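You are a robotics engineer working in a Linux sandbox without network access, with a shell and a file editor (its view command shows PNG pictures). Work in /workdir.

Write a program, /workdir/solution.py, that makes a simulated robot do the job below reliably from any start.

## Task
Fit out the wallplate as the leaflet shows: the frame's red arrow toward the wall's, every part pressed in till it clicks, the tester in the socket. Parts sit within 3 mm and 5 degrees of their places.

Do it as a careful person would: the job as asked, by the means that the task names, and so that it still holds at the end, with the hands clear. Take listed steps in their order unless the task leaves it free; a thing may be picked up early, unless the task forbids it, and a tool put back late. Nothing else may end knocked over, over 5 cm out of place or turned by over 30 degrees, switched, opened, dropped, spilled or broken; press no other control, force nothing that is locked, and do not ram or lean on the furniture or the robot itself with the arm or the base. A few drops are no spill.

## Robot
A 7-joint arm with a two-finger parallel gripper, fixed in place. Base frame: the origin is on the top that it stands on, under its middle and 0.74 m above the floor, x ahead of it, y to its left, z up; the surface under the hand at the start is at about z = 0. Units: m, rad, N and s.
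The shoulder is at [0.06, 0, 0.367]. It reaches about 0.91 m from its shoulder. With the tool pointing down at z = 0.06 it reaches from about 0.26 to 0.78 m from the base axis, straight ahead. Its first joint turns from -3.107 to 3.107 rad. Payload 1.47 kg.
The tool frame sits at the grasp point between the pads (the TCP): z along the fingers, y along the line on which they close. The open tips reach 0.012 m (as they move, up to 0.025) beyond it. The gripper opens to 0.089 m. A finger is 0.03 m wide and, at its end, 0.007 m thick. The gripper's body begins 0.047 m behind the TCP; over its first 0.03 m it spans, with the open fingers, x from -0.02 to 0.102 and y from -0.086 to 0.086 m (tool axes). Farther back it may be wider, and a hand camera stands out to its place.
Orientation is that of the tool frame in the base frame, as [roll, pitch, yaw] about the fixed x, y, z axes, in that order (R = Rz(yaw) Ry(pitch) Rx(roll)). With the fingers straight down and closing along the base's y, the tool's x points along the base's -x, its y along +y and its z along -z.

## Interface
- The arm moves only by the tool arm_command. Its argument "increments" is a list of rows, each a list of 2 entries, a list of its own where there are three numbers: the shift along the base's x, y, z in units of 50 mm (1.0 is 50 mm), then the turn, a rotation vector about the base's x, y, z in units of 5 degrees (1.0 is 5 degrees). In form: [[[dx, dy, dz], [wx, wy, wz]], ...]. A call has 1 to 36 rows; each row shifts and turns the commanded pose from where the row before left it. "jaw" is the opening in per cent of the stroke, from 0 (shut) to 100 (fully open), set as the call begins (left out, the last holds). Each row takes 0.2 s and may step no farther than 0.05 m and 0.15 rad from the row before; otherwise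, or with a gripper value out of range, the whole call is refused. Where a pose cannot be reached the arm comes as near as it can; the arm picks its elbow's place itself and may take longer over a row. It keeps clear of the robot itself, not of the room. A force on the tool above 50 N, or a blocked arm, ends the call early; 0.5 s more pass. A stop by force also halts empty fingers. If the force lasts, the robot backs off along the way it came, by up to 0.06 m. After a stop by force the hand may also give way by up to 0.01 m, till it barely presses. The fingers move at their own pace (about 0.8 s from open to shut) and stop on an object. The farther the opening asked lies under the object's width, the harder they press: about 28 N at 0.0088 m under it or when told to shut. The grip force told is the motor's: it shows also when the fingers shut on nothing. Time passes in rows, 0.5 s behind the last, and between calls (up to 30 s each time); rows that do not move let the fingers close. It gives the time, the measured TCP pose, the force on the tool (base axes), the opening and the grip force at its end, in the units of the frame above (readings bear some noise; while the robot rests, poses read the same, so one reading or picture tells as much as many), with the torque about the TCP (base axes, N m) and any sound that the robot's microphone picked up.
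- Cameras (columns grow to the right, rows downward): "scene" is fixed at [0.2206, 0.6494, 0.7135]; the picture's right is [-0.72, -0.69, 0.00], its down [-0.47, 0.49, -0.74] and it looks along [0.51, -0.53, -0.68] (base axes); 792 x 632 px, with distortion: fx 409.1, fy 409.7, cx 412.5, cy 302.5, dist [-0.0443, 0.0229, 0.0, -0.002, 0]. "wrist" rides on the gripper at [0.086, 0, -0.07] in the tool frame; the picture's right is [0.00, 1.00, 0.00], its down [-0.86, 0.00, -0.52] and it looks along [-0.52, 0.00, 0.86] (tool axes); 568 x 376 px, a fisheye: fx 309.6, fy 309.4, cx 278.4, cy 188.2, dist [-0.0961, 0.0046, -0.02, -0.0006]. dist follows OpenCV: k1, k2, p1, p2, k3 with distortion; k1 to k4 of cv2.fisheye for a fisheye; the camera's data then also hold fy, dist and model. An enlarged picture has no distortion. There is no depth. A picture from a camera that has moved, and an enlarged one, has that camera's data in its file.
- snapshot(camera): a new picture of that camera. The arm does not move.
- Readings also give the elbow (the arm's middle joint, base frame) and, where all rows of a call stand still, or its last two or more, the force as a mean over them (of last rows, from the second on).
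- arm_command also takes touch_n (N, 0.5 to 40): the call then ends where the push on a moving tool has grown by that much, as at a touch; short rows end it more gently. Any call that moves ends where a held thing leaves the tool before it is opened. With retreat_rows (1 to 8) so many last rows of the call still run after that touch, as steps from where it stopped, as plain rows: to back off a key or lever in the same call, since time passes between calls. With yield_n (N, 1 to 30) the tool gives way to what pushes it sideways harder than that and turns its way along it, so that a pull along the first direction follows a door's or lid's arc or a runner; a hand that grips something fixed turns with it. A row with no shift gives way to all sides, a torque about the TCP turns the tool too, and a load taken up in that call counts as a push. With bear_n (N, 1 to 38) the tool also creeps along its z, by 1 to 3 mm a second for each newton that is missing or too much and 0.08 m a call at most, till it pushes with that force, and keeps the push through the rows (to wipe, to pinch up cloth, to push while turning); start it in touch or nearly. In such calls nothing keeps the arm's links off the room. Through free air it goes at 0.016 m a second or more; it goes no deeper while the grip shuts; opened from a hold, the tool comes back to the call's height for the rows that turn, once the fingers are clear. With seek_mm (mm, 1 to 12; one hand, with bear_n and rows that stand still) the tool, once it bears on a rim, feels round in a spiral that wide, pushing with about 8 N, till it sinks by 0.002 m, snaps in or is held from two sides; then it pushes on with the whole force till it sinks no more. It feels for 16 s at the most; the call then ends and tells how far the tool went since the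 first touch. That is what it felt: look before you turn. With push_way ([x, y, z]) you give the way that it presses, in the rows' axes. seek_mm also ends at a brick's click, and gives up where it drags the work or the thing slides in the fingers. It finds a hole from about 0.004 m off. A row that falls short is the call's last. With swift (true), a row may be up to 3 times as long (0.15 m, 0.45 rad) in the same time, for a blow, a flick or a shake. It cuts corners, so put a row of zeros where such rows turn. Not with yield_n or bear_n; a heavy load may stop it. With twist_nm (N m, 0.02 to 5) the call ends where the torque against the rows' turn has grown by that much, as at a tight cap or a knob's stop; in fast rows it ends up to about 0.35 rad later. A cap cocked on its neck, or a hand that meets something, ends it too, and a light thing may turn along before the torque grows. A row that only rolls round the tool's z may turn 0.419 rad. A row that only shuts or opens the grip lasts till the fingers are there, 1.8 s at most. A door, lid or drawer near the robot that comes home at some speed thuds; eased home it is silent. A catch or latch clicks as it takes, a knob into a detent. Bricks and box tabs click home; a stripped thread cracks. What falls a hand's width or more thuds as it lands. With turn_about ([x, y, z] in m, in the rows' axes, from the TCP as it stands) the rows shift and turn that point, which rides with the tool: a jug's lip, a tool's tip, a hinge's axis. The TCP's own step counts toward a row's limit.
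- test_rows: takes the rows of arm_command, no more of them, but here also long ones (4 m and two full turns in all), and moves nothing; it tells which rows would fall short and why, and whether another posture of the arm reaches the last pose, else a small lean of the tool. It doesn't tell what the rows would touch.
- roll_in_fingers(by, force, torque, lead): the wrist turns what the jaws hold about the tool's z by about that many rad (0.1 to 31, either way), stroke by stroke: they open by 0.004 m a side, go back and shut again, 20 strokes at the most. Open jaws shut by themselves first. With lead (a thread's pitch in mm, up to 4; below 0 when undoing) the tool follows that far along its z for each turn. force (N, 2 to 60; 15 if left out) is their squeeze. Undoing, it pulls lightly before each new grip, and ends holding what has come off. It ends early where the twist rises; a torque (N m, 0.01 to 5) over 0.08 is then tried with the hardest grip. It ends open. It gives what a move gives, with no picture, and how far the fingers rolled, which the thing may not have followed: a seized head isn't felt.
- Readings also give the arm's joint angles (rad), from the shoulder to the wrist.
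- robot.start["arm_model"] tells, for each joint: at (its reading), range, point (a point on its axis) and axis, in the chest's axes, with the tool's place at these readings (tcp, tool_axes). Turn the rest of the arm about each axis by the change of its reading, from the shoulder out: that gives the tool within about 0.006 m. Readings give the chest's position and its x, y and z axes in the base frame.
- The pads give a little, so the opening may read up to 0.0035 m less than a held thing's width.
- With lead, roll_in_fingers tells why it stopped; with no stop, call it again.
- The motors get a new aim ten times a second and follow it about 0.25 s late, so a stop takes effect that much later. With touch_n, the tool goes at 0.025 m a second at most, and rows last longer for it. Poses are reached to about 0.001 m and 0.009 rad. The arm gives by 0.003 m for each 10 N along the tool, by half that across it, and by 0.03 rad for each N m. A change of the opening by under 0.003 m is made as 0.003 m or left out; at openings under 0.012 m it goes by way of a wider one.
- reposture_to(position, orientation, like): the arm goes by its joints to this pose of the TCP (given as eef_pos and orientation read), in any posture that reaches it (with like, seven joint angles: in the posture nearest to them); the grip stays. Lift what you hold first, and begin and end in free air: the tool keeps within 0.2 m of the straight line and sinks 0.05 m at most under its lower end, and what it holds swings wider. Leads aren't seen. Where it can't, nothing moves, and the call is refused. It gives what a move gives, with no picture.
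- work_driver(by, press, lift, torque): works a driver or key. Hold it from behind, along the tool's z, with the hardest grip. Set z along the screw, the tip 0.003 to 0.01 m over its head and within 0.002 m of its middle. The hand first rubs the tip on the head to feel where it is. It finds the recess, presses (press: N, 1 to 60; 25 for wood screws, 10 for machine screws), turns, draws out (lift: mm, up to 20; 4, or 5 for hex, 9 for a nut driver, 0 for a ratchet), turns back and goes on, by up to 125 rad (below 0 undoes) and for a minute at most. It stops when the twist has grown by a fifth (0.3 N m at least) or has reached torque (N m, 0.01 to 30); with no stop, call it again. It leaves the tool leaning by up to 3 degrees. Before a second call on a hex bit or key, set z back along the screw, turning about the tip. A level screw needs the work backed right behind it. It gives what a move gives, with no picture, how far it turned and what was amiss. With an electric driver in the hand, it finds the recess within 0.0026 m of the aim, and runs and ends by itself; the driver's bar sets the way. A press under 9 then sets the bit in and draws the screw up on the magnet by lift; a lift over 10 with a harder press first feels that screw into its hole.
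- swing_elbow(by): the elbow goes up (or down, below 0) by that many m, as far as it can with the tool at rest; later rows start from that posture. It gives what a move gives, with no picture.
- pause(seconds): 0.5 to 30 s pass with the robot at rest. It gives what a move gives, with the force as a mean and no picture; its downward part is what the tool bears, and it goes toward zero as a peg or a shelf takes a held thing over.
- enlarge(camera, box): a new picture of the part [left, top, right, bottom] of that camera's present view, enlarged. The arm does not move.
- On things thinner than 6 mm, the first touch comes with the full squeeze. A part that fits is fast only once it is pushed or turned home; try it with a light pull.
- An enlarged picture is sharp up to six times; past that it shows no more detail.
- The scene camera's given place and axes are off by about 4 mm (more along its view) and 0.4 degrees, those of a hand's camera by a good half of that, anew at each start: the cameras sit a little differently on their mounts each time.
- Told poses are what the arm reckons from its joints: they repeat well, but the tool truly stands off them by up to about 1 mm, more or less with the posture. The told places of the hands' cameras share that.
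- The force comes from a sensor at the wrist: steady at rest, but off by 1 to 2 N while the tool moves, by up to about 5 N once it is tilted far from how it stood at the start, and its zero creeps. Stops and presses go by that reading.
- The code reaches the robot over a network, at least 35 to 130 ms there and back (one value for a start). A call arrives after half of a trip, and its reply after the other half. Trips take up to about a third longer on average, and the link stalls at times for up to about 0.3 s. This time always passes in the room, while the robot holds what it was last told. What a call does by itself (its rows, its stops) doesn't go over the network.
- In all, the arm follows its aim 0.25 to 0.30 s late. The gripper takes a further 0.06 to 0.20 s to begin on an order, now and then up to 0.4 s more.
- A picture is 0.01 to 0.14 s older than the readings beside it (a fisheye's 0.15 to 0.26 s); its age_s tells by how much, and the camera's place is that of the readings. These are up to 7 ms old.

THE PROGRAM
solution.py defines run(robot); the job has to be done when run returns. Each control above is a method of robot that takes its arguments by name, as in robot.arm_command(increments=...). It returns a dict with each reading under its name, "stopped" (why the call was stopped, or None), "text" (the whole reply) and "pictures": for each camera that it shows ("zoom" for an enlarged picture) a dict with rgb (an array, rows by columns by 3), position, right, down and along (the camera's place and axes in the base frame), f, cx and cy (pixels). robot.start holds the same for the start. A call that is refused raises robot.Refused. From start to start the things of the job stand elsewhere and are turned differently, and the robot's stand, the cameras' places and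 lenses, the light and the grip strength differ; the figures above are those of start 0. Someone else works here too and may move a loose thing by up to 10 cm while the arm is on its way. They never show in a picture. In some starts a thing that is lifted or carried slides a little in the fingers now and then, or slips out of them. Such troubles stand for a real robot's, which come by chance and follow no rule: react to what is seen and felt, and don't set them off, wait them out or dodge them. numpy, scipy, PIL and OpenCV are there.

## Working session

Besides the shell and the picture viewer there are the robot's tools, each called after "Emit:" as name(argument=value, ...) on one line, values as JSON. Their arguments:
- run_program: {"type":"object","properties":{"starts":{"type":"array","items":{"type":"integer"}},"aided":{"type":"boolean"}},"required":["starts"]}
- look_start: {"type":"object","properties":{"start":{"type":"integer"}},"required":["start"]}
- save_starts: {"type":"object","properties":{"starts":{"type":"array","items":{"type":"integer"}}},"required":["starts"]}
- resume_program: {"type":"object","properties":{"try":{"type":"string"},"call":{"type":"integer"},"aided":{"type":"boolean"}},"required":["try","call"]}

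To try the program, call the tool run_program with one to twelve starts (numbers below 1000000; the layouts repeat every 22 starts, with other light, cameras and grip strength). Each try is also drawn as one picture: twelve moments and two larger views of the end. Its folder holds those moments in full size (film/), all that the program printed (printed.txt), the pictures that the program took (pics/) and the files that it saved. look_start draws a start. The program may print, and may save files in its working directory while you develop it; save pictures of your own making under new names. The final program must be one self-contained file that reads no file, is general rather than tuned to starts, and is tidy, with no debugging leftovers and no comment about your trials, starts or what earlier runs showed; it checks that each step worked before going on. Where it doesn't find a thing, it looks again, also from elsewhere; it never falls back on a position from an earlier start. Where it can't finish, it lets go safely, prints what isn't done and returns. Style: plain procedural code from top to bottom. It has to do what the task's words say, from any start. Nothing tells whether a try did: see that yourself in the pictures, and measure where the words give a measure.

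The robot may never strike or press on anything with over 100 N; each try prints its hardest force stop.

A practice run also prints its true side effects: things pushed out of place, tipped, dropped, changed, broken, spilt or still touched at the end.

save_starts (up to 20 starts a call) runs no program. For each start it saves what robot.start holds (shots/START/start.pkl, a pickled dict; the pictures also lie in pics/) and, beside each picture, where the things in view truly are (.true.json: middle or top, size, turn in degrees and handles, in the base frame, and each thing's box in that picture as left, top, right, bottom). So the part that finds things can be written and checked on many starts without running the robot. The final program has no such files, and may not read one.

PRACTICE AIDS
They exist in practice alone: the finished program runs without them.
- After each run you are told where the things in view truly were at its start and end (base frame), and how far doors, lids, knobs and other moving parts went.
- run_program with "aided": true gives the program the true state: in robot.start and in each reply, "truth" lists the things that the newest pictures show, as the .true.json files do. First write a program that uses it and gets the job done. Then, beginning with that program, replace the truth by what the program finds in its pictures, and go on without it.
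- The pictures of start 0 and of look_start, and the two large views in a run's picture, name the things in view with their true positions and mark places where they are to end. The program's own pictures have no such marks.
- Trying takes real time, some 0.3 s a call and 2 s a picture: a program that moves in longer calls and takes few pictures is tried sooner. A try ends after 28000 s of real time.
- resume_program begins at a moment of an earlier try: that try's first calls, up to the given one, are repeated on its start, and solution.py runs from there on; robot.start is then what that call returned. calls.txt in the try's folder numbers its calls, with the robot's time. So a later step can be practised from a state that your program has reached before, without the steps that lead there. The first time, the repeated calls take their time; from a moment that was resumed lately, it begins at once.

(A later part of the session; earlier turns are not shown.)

View /workdir/tmp/a.png

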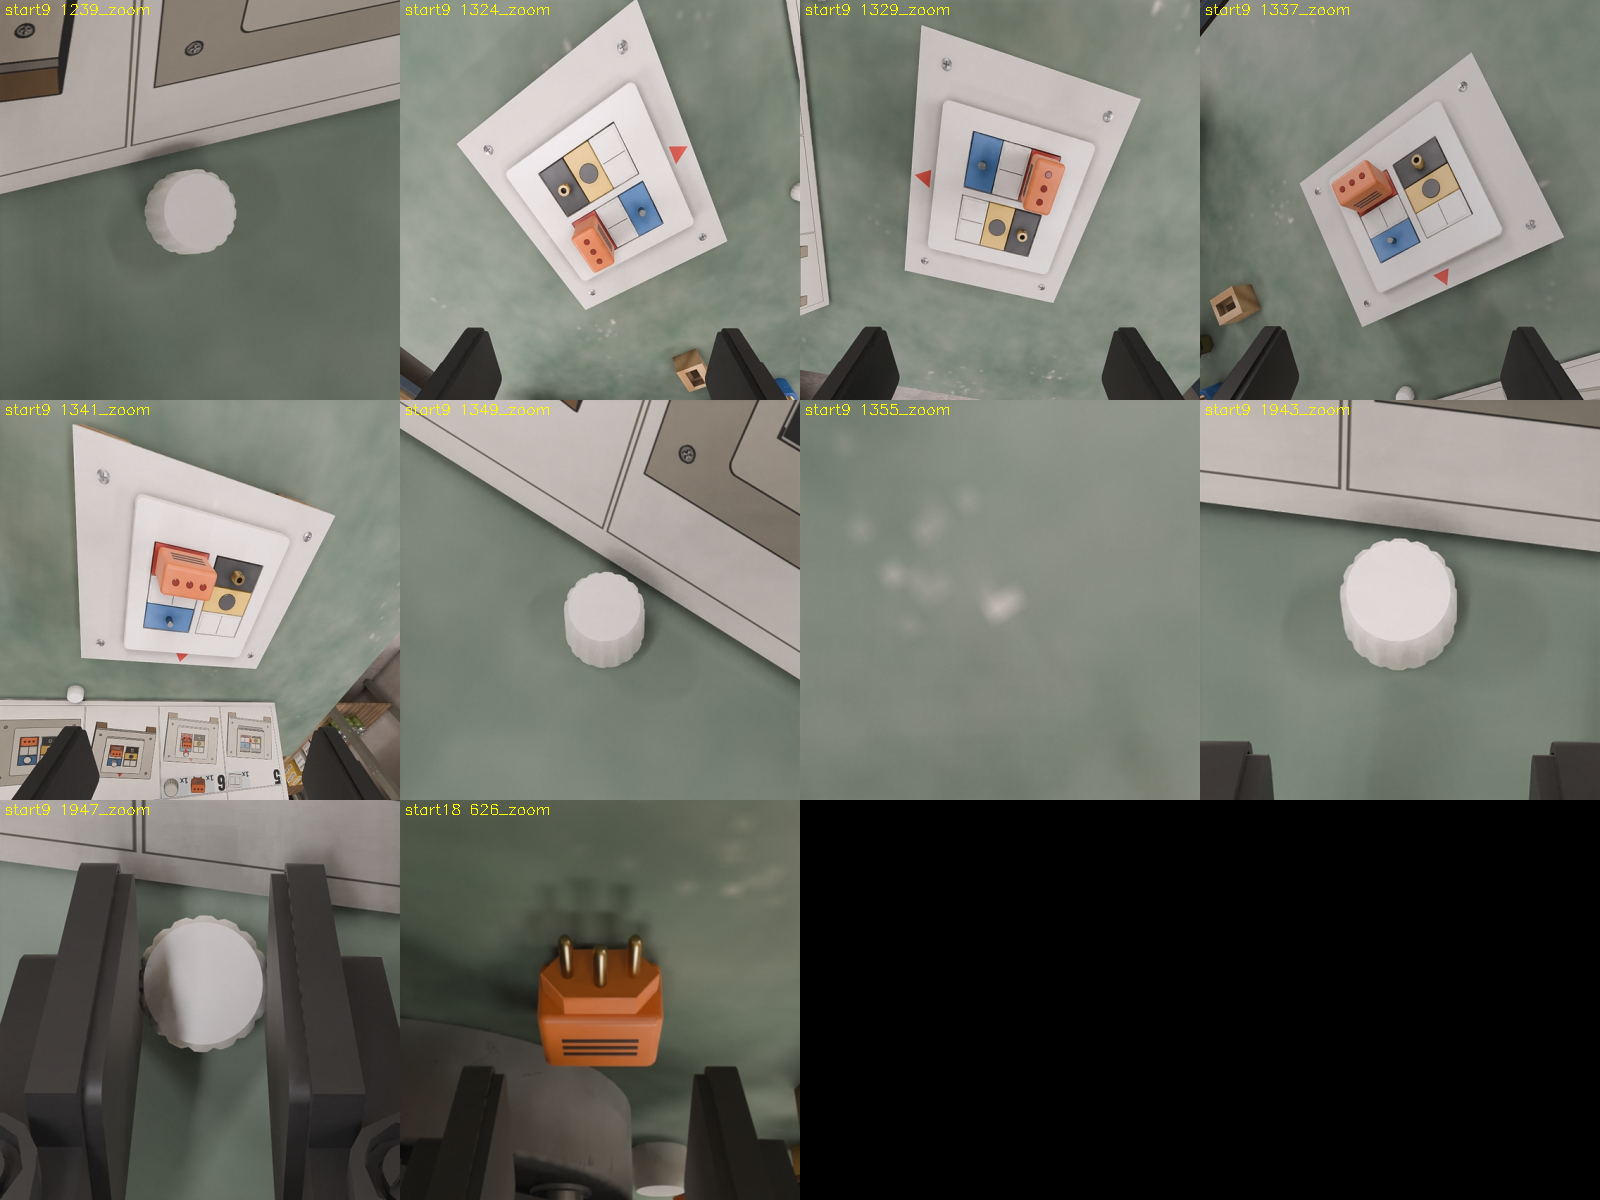

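```bash
cd /workdir && wc -l s*_*.py && cat mk.sh && cat s1_shapes.py
```

```text
  238 s1_shapes.py
  328 s2_vision.py
  145 s3_room.py
  222 s4_arm.py
  214 s5_plan.py
  487 s6_job.py
 1634 total
#!/bin/bash
# mk.sh [experiment.py]: dev build;  mk.sh final: clean build
cd /workdir
if [ "$1" = final ]; then cat s[0-9]_*.py | grep -v '# DEV$' > solution.py; else cat s[0-9]_*.py $1 devtail.py > solution.py; fi
python3 -m py_compile solution.py && wc -l solution.py
"""Fits out the wallplate: frame, six modules, cover, tester and knob.

Lengths are in mm, and poses are 4 x 4 matrices in the base frame. The wall's own frame has
x to the right, y along its red arrow and z up from its face. Parts are found by matching
their shapes to the hand camera's pictures, and moves are planned over a height map.
"""
import itertools
from functools import lru_cache
from types import SimpleNamespace

import cv2
import numpy as np
from scipy import ndimage
from scipy.spatial import ConvexHull
from scipy.spatial.transform import Rotation


# ---------------------------------------------------------------- geometry

inverse = np.linalg.inv
UP = np.array([0.0, 0.0, 1.0])


def unit(v):
    return np.asarray(v) / np.linalg.norm(v, axis=-1, keepdims=True)


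def pose(axes, place=(0, 0, 0)):
    T = np.eye(4)
    T[:3, :3], T[:3, 3] = axes, place
    return T


def shift(x=0, y=0, z=0):
    return pose(np.eye(3), (x, y, z))


def turn(x=0, y=0, z=0):
    """The turn by a rotation vector in degrees."""
    return pose(cv2.Rodrigues(np.radians([x, y, z]))[0])


def nudge(step):
    return shift(*step[:3]) @ turn(*step[3:])


def turned(T):
    """The rotation vector of a pose, in degrees."""
    return Rotation.from_matrix(T[..., :3, :3]).as_rotvec(degrees=True)


def moved(T, points):
    return points @ np.swapaxes(T[..., :3, :3], -1, -2) + T[..., None, :3, 3]


def heading(v):
    return np.degrees(np.arctan2(v[1], v[0]))


def facing(along, across, place=(0, 0, 0)):
    """The pose with z along one direction and y as near as can be to another."""
    z = unit(along)
    x = unit(np.cross(across, z))
    return pose(np.array([x, np.cross(z, x), z]).T, place)


# ---------------------------------------------------------------- shapes

# Each paint: its range of warmth, its greenness at both ends of that, and its range of brightness.
# All are logarithms of the colour against white.
PAINTS = {
    "top": ((-0.04, 0.08), (0.115, 0.09), (-1.6, -0.2)),
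    "dark": ((-0.06, 0.08), (0.0, 0.0), (-3.0, -0.65)),
    "grey": ((-0.12, 0.03), (0.0, 0.0), (-1.1, -0.1)),
    "white": ((-0.05, 0.12), (-0.005, 0.01), (-0.45, 0.7)),
    "red": ((0.45, 1.8), (-0.25, -0.45), (-1.9, -0.1)),
    "orange": ((0.45, 1.7), (-0.11, 0.14), (-1.4, 0.2)),
    "yellow": ((0.4, 2.4), (0.05, 0.77), (-1.6, 0.2)),
    "blue": ((-1.1, -0.35), (0.11, 0.0), (-1.5, -0.1)),
    "brass": ((0.15, 0.8), (0.02, 0.17), (-1.6, 0.4)),
}
PAINT = {name: i for i, name in enumerate(PAINTS)}


def solid(points, paint):
    """A convex body, by its corners, faces and edges."""
    points = np.asarray(points, float)
    hull = ConvexHull(points)
    faces = hull.equations
    edges = [np.delete(corners, k) for i, corners in enumerate(hull.simplices)
             for k, j in enumerate(hull.neighbors[i]) if j > i and faces[i, :3] @ faces[j, :3] < 0.9999]
    return SimpleNamespace(corners=points[hull.vertices], faces=np.unique(faces.round(5) + 0.0, axis=0),
                           edges=points[np.array(edges)], paint=PAINT[paint])


def block(xs, ys, zs, paint, bevel=0):
    corners = np.array(list(itertools.product(xs, ys, zs)), float)
    inward = np.sign(corners.mean(0) - corners) * bevel
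    return solid(np.vstack([corners + inward * mask for mask in 1 - np.eye(3)]), paint)


def prism(outline, zs, paint, T=np.eye(4)):
    return solid(moved(T, np.array([(x, y, z) for x, y in outline for z in zs])), paint)


def circle(radius, x=0, y=0, sides=10):
    angles = np.arange(sides) * 2 * np.pi / sides
    return np.c_[x + radius * np.cos(angles), y + radius * np.sin(angles)]


def both(half):
    return -half, half


def grille(xs, ys, zs, paint):
    """Crossed bars, which lie between the first and second of xs, the third and fourth, and so on."""
    return ([block(bar, (ys[0], ys[-1]), zs, paint) for bar in np.reshape(xs, (-1, 2))]
            + [block((xs[0], xs[-1]), bar, zs, paint) for bar in np.reshape(ys, (-1, 2))])


def mirrored(*values):
    return [-v for v in values[::-1]] + list(values)


def shape(solids, spacing=2.0):
    """Solids packed for casting rays, with points strewn along their edges."""
    counts = [len(s.faces) for s in solids]
    edges = np.vstack([s.edges for s in solids])
    runs = edges[:, 1] - edges[:, 0]
    shares = [(np.arange(n) + 0.5) / max(n, 1) for n in (np.linalg.norm(runs, axis=1) / spacing + 0.6).astype(int)]
    edge = np.repeat(np.arange(len(edges)), [len(s) for s in shares])
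    corners = np.vstack([s.corners for s in solids])
    middle = (corners.min(0) + corners.max(0)) / 2
    return SimpleNamespace(
        solids=solids, corners=corners, middle=middle, radius=np.linalg.norm(corners - middle, axis=1).max(),
        faces=np.vstack([s.faces for s in solids]).astype(np.float32), starts=np.cumsum([0] + counts),
        paints=np.array([s.paint for s in solids] + [-1]),
        marks=edges[edge, 0] + np.concatenate(shares)[:, None] * runs[edge], runs=unit(runs[edge]))


def middle_of(body, T):
    return T[:3, :3] @ body.middle + T[:3, 3]


def cast(body, T, eye, rays):
    """How far rays from the eye go till they meet a body at pose T, and the paint and face that they meet."""
    eye, rays = (eye - T[:3, 3]) @ T[:3, :3], (rays @ T[:3, :3]).astype(np.float32)
    far, paint, face = np.full(len(rays), 1e6), np.full(len(rays), -1), np.zeros(len(rays), int)
    aim = body.middle - eye
    near = np.flatnonzero((rays @ aim) ** 2 > aim @ aim - body.radius ** 2)
    slopes = body.faces[:, :3] @ rays[near].T + np.float32(1e-12)
    depths = -(body.faces @ np.append(eye, 1)).astype(np.float32)[:, None] / slopes
    entries, exits = np.where(slopes < 0, depths, -1), np.where(slopes < 0, np.inf, depths)
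    for i, (a, b) in enumerate(zip(body.starts, body.starts[1:])):
        entry = entries[a:b].max(0)
        hit = (entry > 0) & (entry < exits[a:b].min(0)) & (entry < far[near])
        far[near[hit]], paint[near[hit]] = entry[hit], body.paints[i]
        face[near[hit]] = a + entries[a:b, hit].argmax(0)
    return far, paint, face


def module_shape(paint, front):
    """A module: z points out of its face, from the underside of its head."""
    screws = [prism(circle(2.6, x, -13), both(10.5), "brass", turn(x=90)) for x in both(11)]
    body = block(both(20.5), both(10.2), (-22, 0), "dark", 0 if paint == "red" else 0.6)
    tabs = [block(xs, both(6.95), (0, 1.5), paint) for xs in ((-23.45, -20), (20, 23.45))]
    head = block(both(21), both(11.8), (0, 0.5 if paint == "red" else 8.5), paint)
    return shape([body, head] + tabs + screws + front)


def socket_front():
    rim = [prism([(sx * 21, 0), (sx * 18.2, 0), (sx * 10.8, sy * 8.6), (sx * 10.8, sy * 11.8), (sx * 21, sy * 11.8)],
                 (0, 8.5), "red") for sx in both(1) for sy in both(1)]
    rim += [block(both(21), ys, (0, 8.5), "red") for ys in ((-11.8, -8.6), (8.6, 11.8))]
    return rim + [prism(circle(2.4, x, y), (0, 0.6), "dark") for x, y in PINS]


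def tester_shape():
    """The tester: z points from its nose to its lamps, and its middle pin is set off toward y."""
    nose = [(17.6, 0), (10.5, 8.05), (-10.5, 8.05), (-17.6, 0), (-10.5, -8.05), (10.5, -8.05)]
    return shape([block(both(19), both(11), (9, 45), "orange", 1.6), prism(nose, (0, 10), "orange")]
                 + [prism(circle(2, x, y, 8), (-19, 0), "brass") for x, y in PINS]
                 + [block(both(12.1), both(11.1), (z - 1, z + 1), "dark") for z in (22, 27, 32)])


def arrow(half, foot, tip):
    return prism([(-half, foot), (half, foot), (0, tip)], (-0.5, 0.05), "red")


PINS = ((-9.5, 0), (0, 3), (9.5, 0))
WALL_HEIGHT = 52.5
SHAPES = {
    "wall": shape(grille(mirrored(51.7, 100), mirrored(51.7, 85), (-12, 0), "white")
                  + grille(mirrored(49.7, 51.7), mirrored(49.7, 51.7), (-WALL_HEIGHT, 0), "yellow")
                  + [block(both(50), both(50), (-WALL_HEIGHT, -48.5), "yellow"), arrow(7.7, 68, 82)]
                  + [block(xs, both(85), (-WALL_HEIGHT, -12), "brass") for xs in ((-100, -80), (80, 100))], 4),
    "frame": shape(grille(mirrored(4.1, 45.9, 56),
                          mirrored(10.6, 13.8, 35, 56), (-2.5, 0), "grey")
                   + grille(mirrored(4.1, 45.9, 49.3), mirrored(10.6, 13.8, 35, 49.3), (-12.5, -2), "grey")
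                   + [arrow(6, 40, 50)], 4),
    "cover": shape(grille(mirrored(3.1, 46.8, 62), mirrored(37.1, 62), (-5.9, 0), "white")
                   + grille(mirrored(58, 62), mirrored(58, 62), (-11, -5), "white"), 4),
    "black": module_shape("dark", [prism(circle(4.6), (8, 17.5), "brass")]),
    "yellow": module_shape("yellow", [prism(circle(8, sides=14), (8, 9.9), "dark")]),
    "white": module_shape("white", [block(both(19.7), both(9.3), (8, 9.4), "white")]),
    "red": module_shape("red", socket_front()),
    "blue": module_shape("blue", [prism(circle(3), (8, 18.5), "grey")]),
    "tester": tester_shape(),
    "knob": shape([solid([(*p, z) for r, z in ((10.1, 0), (9.8, 13), (8.8, 15)) for p in circle(r, sides=20)], "white"),
                   prism(circle(3), (-0.1, 1), "dark")], 3),
}
MODULES = ("black", "yellow", "white", "red", "blue")


def tip_reach(gap):
    """How far the fingertips reach past the TCP at an opening."""
    return np.sqrt(55 ** 2 - (gap / 2 - 9) ** 2) - 30


@lru_cache(maxsize=None)
def hand_shape(gap):
    """The fingers (first two solids), their links and the gripper's body, in the tool frame."""
    tip, pad = tip_reach(gap), gap / 2
    knuckle_y, knuckle_z = np.interp(gap, (0, 44, 89), (52, 72, 86)), np.interp(gap, (0, 44, 89), (-40, -50, -68))
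    plate = [(side * x, tip - back) for x, back in ((15.5, 41), (15.5, 2), (13.5, 0)) for side in both(1)]
    link = [(pad, tip - 41), (pad + 14, tip - 40), (knuckle_y - 5, knuckle_z + 6), (knuckle_y, knuckle_z - 6),
            (40, -85), (12, -60)]
    solids = [solid([(x, side * y, z) for x, z in plate for y in (pad, pad + 6.5)], "dark") for side in both(1)]
    for side in both(1):
        solids.append(block(both(8), (side * pad, side * (pad + 13.5)), (tip - 45, tip - 7), "dark"))
        solids.append(solid([(x, side * y, z) for y, z in link for x in both(11)], "dark"))
    body = [(sx * x, sy * y, z) for x, y, z in ((24, 40, -46), (28, 52, -70), (38, 25, -110), (28, 52, -183),
                                                (38, 25, -183)) for sx in both(1) for sy in both(1)]
    return shape(solids + [solid(body, "white"), block((-56, -30), both(16), (-118, -82), "dark")], 6)


CAMERA_BODY = shape([solid([(x, y, z) for x, z in ((110, -87), (98, -66), (75, -79), (37, -112), (37, -132))
                            for y in both(13)], "dark")], 6)
```

```bash
cd /workdir && cat s2_vision.py
```

```text
# ---------------------------------------------------------------- seeing

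CAMERA = facing((-0.517, 0, 0.856), (-0.856, 0, -0.517), (86, 0, -70))
TOP_COLOUR = np.array([0.55, 0.615, 0.55])
HALF_TURN = turn(z=180)

eyes = SimpleNamespace(fix=np.eye(4), white=np.full(3, 180.0))


def picture(data, gap):
    """A picture of the hand camera, with the place that is told for it."""
    told = facing(data["along"], data["down"], 1000 * np.array(data["position"]))
    return SimpleNamespace(rgb=data["rgb"], told=told, hand=hand_shape(round(gap)), lens=data.get("dist"),
                           focus=np.array([data["f"], data.get("fy", data["f"])]),
                           centre=np.array([data["cx"], data["cy"]]))


def eye_of(pic):
    return (pic.told @ eyes.fix)[:3, 3]


def pixels(pic, points, fix=None):
    """Where points show in a picture, and whether they are inside it."""
    local = moved(inverse(pic.told @ (eyes.fix if fix is None else fix)), points)
    off = np.hypot(local[..., 0], local[..., 1]) + 1e-9
    angle = np.arctan2(off, local[..., 2])
    if pic.lens is None:
        spread = np.tan(np.minimum(angle, 1.5))
    else:
        spread = angle * np.polyval([*pic.lens[::-1], 1], np.minimum(angle, 1.1) ** 2)
    at = local[..., :2] * (spread / off)[..., None] * pic.focus + pic.centre
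    inside = (angle < 1.05) & (at > 1).all(-1) & (at < np.array(pic.rgb.shape[1::-1]) - 2).all(-1)
    return at.astype(np.float32), inside


def sample(image, at):
    return cv2.remap(image, at[..., 0], at[..., 1], cv2.INTER_LINEAR, borderMode=cv2.BORDER_REPLICATE)


def blurred(pic, sigma):
    return cv2.GaussianBlur(pic.rgb, (0, 0), sigma).astype(np.float32)


def balance_white(pic):
    """Takes the light's colour and strength from the green top."""
    rgb = blurred(pic, 2).reshape(-1, 3) + 1
    green = np.log(rgb) @ [-0.5, 1, -0.5]
    top = (green > 0.06) & (green < 0.2) & (rgb[:, 1] > np.maximum(rgb[:, 0], 50))
    if top.mean() > 0.03:
        eyes.white = np.median(rgb[top], axis=0) / TOP_COLOUR


def paint_fits(rgb):
    """How well each colour agrees with each paint, from 0 to 1."""
    logs = np.log(rgb / eyes.white.astype(np.float32) + 0.06)
    light = logs.mean(-1)
    warm, green = logs[..., 0] - logs[..., 2], logs[..., 1] - (logs[..., 0] + logs[..., 2]) / 2
    costs = np.stack([((warm - np.clip(warm, *warmth)) / 0.08) ** 2
                      + ((green - np.interp(warm, warmth, greenness)) / (0.025 + 0.02 * abs(warm))) ** 2
                      + ((light - np.clip(light, *brightness)) / 0.12) ** 2
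                      for warmth, greenness, brightness in PAINTS.values()], -1)
    return np.exp((costs.min(-1, keepdims=True) - costs) / 4).astype(np.float32)


def cast_all(things, eye, rays):
    """The nearest of several things along each ray: its distance, and its paint, or else the top's."""
    far, paint = np.full(len(rays), 1e6), np.full(len(rays), PAINT["top"])
    for body, T in things:
        distance, met, _ = cast(body, T, eye, rays)
        paint, far = np.where(distance < far, met, paint), np.minimum(far, distance)
    return far, paint


def behind_hand(pic, rays):
    """How far rays go till they meet the hand that took the picture."""
    return cast(pic.hand, pic.told @ inverse(CAMERA), eye_of(pic), rays)[0]


def patch(pic, centre, half, step, known):
    """A square of rays round a point, with what a guess gains by showing each paint along each ray."""
    eye = eye_of(pic)
    reach = np.linalg.norm(centre - eye)
    axes = facing(centre - eye, pic.told[:3, 1])[:3, :3]
    line = np.arange(-round(half / step), round(half / step) + 1) * step
    points = centre + line[None, :, None] * axes[:, 0] + line[:, None, None] * axes[:, 1]
    at, inside = pixels(pic, points)
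    rays = unit(points - eye)
    fits = paint_fits(sample(blurred(pic, max(0.3, 0.35 * step * pic.focus[0] / reach)), at))
    far, paint = cast_all(known, eye, rays.reshape(-1, 3))
    hidden = (far < reach - 25) | (behind_hand(pic, rays.reshape(-1, 3)) < 1e5)
    seen = inside & ~hidden.reshape(inside.shape)
    expected = np.take_along_axis(fits, paint.reshape(*seen.shape, 1), -1)
    gains = (fits - np.maximum(expected, 0.5)) * seen[..., None] * np.float32(step ** 2)

    def locate(places):
        local = (places - eye) @ axes
        return np.float32(local[..., :2] / local[..., 2:] * reach / step + len(line) // 2)

    return SimpleNamespace(eye=eye, rays=rays, far=far.reshape(seen.shape), fits=fits, gains=gains, seen=seen,
                           locate=locate)


def match(pic, body, guesses, scope, step, known, plane=UP):
    """Slides each guessed pose along a plane to where its paints fit best. Gives a gain and a pose for each."""
    centre = middle_of(body, guesses[0])
    view = patch(pic, centre, body.radius + scope, step, known)
    margin = round(scope / step)
    size = len(view.rays) - 2 * margin
    rays = view.rays[margin:margin + size, margin:margin + size].reshape(-1, 3)
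    ahead = unit(centre - view.eye)
    paints = np.unique(body.paints[:-1])
    found = []
    for T in guesses:
        middle = middle_of(body, T)
        level = (middle - view.eye) @ plane
        T = shift(*(view.eye + ahead * level / (ahead @ plane) - middle)) @ T
        drawn = cast(body, T, view.eye, rays)[1].reshape(size, size)
        gain = sum(cv2.matchTemplate(view.gains[..., p], (drawn == p).astype(np.float32), cv2.TM_CCORR)
                   for p in paints)
        row, column = np.unravel_index(gain.argmax(), gain.shape)
        ray = view.rays[row + size // 2, column + size // 2]
        found.append((gain.max(), shift(*(level * (ray / (ray @ plane) - ahead / (ahead @ plane)))) @ T))
    return found


def ranked(items):
    """Items by their first entry, the highest first."""
    return sorted(items, key=lambda item: -item[0])


def judge(pic, body, T, known):
    """A pose's gain, how well its paints agree with the picture, and the share of it that is in view."""
    step = max(body.radius / 50, 0.7 * np.linalg.norm(T[:3, 3] - eye_of(pic)) / pic.focus[0])
    view = patch(pic, middle_of(body, T), body.radius, step, known)
    far, drawn, _ = (values.reshape(view.seen.shape) for values in cast(body, T, view.eye, view.rays.reshape(-1, 3)))
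    rows, columns = np.nonzero((drawn >= 0) & view.seen & (far < view.far + 2))
    shown = rows, columns, drawn[rows, columns]
    return view.gains[shown].sum(), view.fits[shown].sum() / (len(rows) + 1), len(rows) / (drawn >= 0).sum()


def edges_seen(pic, body, T, known):
    """The body's edge points that should show in a picture, and how plainly."""
    eye = eye_of(pic)
    rays = moved(T, body.marks) - eye
    reach = np.linalg.norm(rays, axis=1)
    aside = 0.15 * unit(np.cross(body.runs @ T[:3, :3].T, rays))
    (far1, paint1, face1), (far2, paint2, face2) = (cast(body, T, eye, unit(rays + s * aside)) for s in both(1))
    crease = (body.faces[face1, :3] * body.faces[face2, :3]).sum(1) < 0.5
    weight = np.where(paint1 != paint2, 1.0, np.where((abs(far1 - far2) > 2) | crease, 0.4, 0))
    index = np.flatnonzero((weight > 0) & (abs(np.minimum(far1, far2) - reach) < 0.9)
                           & pixels(pic, rays + eye)[1])
    cover = np.minimum(cast_all(known, eye, unit(rays[index]))[0], behind_hand(pic, unit(rays[index])))
    index = index[cover > reach[index] - 3]
    return index, weight[index]


def find_edges(pic, image, body, T, index, scope):
    """The picture's edges beside the body's: their pixels, their normals in mm per pixel, and which are clear."""
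    points = moved(T, body.marks[index])
    at = pixels(pic, points)[0]
    along = unit(pixels(pic, points + body.runs[index] @ T[:3, :3].T)[0] - at)
    across = along[:, ::-1] * np.float32([-1, 1])
    grain = np.linalg.norm(points.mean(0) - eye_of(pic)) / pic.focus[0]
    span = int(scope / grain) + 2
    steps = np.arange(-span - 2, span + 3, dtype=np.float32)
    lines = at[:, None] + steps[:, None] * across[:, None]
    profile = sum(sample(image, lines + k * along[:, None]) for k in (-2, 0, 2)) / 3
    slope = np.linalg.norm(profile[:, 2:] - profile[:, :-2], axis=2)
    before, middle, after = slope[:, :-2], slope[:, 1:-1], slope[:, 2:]
    peaks = (middle >= before) & (middle >= after) & (middle > 0.06)
    best = np.arange(len(at)), (peaks * np.sqrt(middle) * np.exp(-(steps[2:-2] / span) ** 2)).argmax(1)
    bend = before[best] - 2 * middle[best] + after[best]
    offset = steps[2:-2][best[1]] + np.clip((before[best] - after[best]) / (2 * bend - 1e-6), -1, 1)
    return at + offset[:, None] * across, across * grain, peaks[best]


def refine(pics, body, T, known, slack, scopes, axes=np.eye(3), calibrate=False):
    """Fits a pose to the pictures' edges, within ever smaller scopes. Slack is how far it may shift and turn.

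    Gives the pose and the share of its outline that lies on an edge. Can fit the camera's mount as well.
    """
    pivot = pose(axes, middle_of(body, T))
    slack = np.array([*slack, 2, 2, 2, 0.3, 0.3, 0.3] if calibrate else slack, float)
    images = [np.log(blurred(pic, 1) + 20) for pic in pics]

    def state(x):
        return pivot @ nudge(x[:6]) @ inverse(pivot) @ T, nudge(x[6:]) if calibrate else eyes.fix

    def misses(x):
        at, fix = state(x)
        return np.concatenate([((pixels(pic, moved(at, body.marks[index]), fix)[0] - spot) * normal).sum(1)
                               for pic, index, _, spot, normal, _ in seen])

    x = np.zeros(len(slack))
    for scope in scopes:
        at, eyes.fix = state(x)
        seen = []
        for pic, image in zip(pics, images):
            index, weight = edges_seen(pic, body, at, known)
            if len(index) > 10:
                seen.append((pic, index, weight, *find_edges(pic, image, body, at, index, scope)))
        if not seen:
            return T, 0.0
        weight, clear = (np.concatenate([entry[k] for entry in seen]) for k in (2, 5))
        miss = misses(x)
        slopes = np.array([(misses(x + 0.1 * e) - miss) / 0.1 for e in np.eye(len(x))]).T
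        for _ in range(4):
            trust = 8 * weight * clear / (1 + (3 * miss / scope) ** 2) ** 2
            step = np.linalg.solve(slopes.T * trust @ slopes + np.diag(slack ** -2),
                                   -slopes.T @ (trust * miss) - x / slack ** 2)
            x, miss = x + step, miss + slopes @ step
    at, eyes.fix = state(x)
    return at, (clear & (abs(miss) < 0.5))[weight == 1].sum() / ((weight == 1).sum() + 1)


def grounded(body, T):
    """A pose shifted so that the body touches z = 0 and has its middle over the origin."""
    return shift(*-middle_of(body, T)[:2], -moved(T, body.corners)[:, 2].min()) @ T


def rests(kind):
    """The ways a part can lie, the handiest first."""
    if kind in MODULES:
        tilts = [turn(), turn(x=85.5), turn(y=82.4), turn(y=151) if kind in ("black", "blue") else turn(x=180)]
    else:
        tilts = {"knob": [turn(), turn(x=91), turn(x=180)],
                 "tester": [turn(x=90), turn(y=90), turn(x=180)]}.get(kind, [turn()])
    return [grounded(SHAPES[kind], T) for T in tilts]


def guesses_at(kind, place, ways):
    """A part's poses at a place, in the given ways of lying and all round."""
    def headings(rest):
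        if abs(rest[2, 2]) < 0.99:
            return range(0, 360, 15)
        return [0] if kind == "knob" else range(0, 180, 10)
    return [shift(*place) @ turn(z=angle) @ rest for rest in ways for angle in headings(rest)]


def attitudes(kind):
    """Turns of a part all round. The flat parts are only tilted, and half turns about a part's z are left out."""
    flat = SHAPES[kind].radius > 50
    return [turn(z=angle) @ turn(x=tilt) @ turn(z=twist)
            for tilt in ((0, 10, 20, 30) if flat else np.linspace(0, 180, 9))
            for twist in np.arange(0, 180, 45 if flat else 22.5)[:1 if kind == "knob" or tilt % 180 == 0 else None]
            for angle in range(0, 360, 10 if flat else 15)]


def darker(pic, T, spots):
    """How much darker the first of some spots on a part shows than the others, as a logarithm."""
    reds = np.log(sample(blurred(pic, 1.5), pixels(pic, moved(T, np.array([spots], float)))[0])[0, :, 0] + 10)
    return np.median(reds[1:]) - reds[0]


def flipped(kind, T):
    """The pose that looks most like a given one: end for end for the knob, or else half a turn round."""
    return T @ (shift(z=15) @ turn(x=180) if kind == "knob" else HALF_TURN)


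def likeness(pic, kind, T, known):
    """How well a picture agrees with a pose in what tells it from the flipped one."""
    if kind == "red":
        return 25 * darker(pic, T, [(0, 3, 0.5), (0, -3, 0.5)])
    if kind == "knob":
        hole = darker(pic, T, [(0, 0, 0), *np.c_[circle(6.5), np.zeros(10)]])
        return 200 * (hole - 0.15) * (unit(T[:3, 3] - eye_of(pic)) @ T[:3, 2] > 0.4)
    return judge(pic, SHAPES[kind], T, known)[0]


def right_way_round(pics, kind, T, known):
    """Of a pose and the flipped one, that which the pictures favour, and by how much."""
    lead = sum(likeness(pic, kind, T, known) - likeness(pic, kind, flipped(kind, T), known) for pic in pics)
    return T if lead >= 0 else flipped(kind, T), abs(lead)


def best_fit(pics, body, roughs, known, slack, scopes):
    """Fits rough poses closely. Gives the best, and how sure it is, from 0 to 1."""
    results = []
    for rough in roughs:
        T, outline = refine(pics, body, rough, known, slack, scopes=scopes)
        gain, agreement, in_view = np.mean([judge(pic, body, T, known) for pic in pics], axis=0)
        results.append((gain * (1 + outline), T, outline * agreement * min(1, 2 * in_view) * (gain > 20)))
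    return ranked(results)[0][1:]


def recognise(pics, kind, guesses, scope, known):
    """The best of the guessed poses of a part, slid and turned on the level, and how sure it is."""
    body, roughs = SHAPES[kind], []
    for pic in pics:
        for _, T in ranked(match(pic, body, guesses, scope, body.radius / 20, known))[:3]:
            pivot = shift(*middle_of(body, T))
            near = [pivot @ turn(z=angle) @ inverse(pivot) @ T for angle in (0, -2.5, 2.5, -5, 5, -7.5, 7.5)]
            roughs.append(ranked(match(pic, body, near, body.radius / 10, body.radius / 40, known))[0][1])
    return best_fit(pics, body, roughs, known, (5, 5, 0.03, 0.1, 0.1, 10), (2.5, 1.5, 1, 0.6))


def strange_places(pics, body, centre, scope, known):
    """The places near a point at which all the pictures show a body's paints, and not those of the known things."""
    line = np.arange(-scope, scope + 1, 4.0)
    points = centre + np.stack(np.meshgrid(line, line, np.arange(4 - centre[2], 36, 4), indexing="ij"), -1)
    paints, gains = [paint for paint in body.paints[:-1] if paint != PAINT["brass"]], []
    for pic in pics:
        view = patch(pic, centre, 1.5 * scope, 1.5, known)
        at = view.locate(points).reshape(len(line), -1, 2)
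        gain, far = (sample(np.float32(values), at).reshape(points.shape[:3])
                     for values in (view.gains[..., paints].max(-1), view.far))
        gains.append(np.maximum(gain, 0) * (np.linalg.norm(points - view.eye, axis=-1) < far))
    bulk = ndimage.gaussian_filter(np.sort(gains, axis=0)[:2].mean(0), body.radius / 12, mode="constant")
    peaks = (bulk == ndimage.maximum_filter(bulk, 9)) & (bulk > max(0.3 * bulk.max(), 1 / body.radius))
    log("  strange", np.sort(bulk[peaks])[::-1].round(3))  # DEV
    return points[peaks][np.argsort(-bulk[peaks])[:3]]


def recognise_loose(pics, kind, centre, known):
    """The pose of a part that lies anyhow about a point, from pictures taken all round, and how sure it is."""
    body, roughs = SHAPES[kind], []
    guesses = [shift(*centre - middle_of(body, T)) @ T for T in attitudes(kind)]
    places = np.array([eye_of(pic) for pic in pics])
    for views in zip(*(match(pic, body, guesses, 0.7 * body.radius, body.radius / 16, known) for pic in pics)):
        rays = unit([middle_of(body, T) for _, T in views] - places)
        across = np.eye(3) - rays[:, :, None] * rays[:, None]
        middle = np.linalg.solve(across.sum(0), np.einsum("nab,nb->a", across, places))
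        T = views[0][1]
        roughs.append((sum(gain for gain, _ in views), shift(*middle - middle_of(body, T)) @ T))
    roughs = [T for _, T in ranked(roughs)[:12]]
    return best_fit(pics, body, roughs, known, (5, 5, 5, 12, 12, 12), (6, 4, 4, 2.5, 1.5, 1, 0.6))
```

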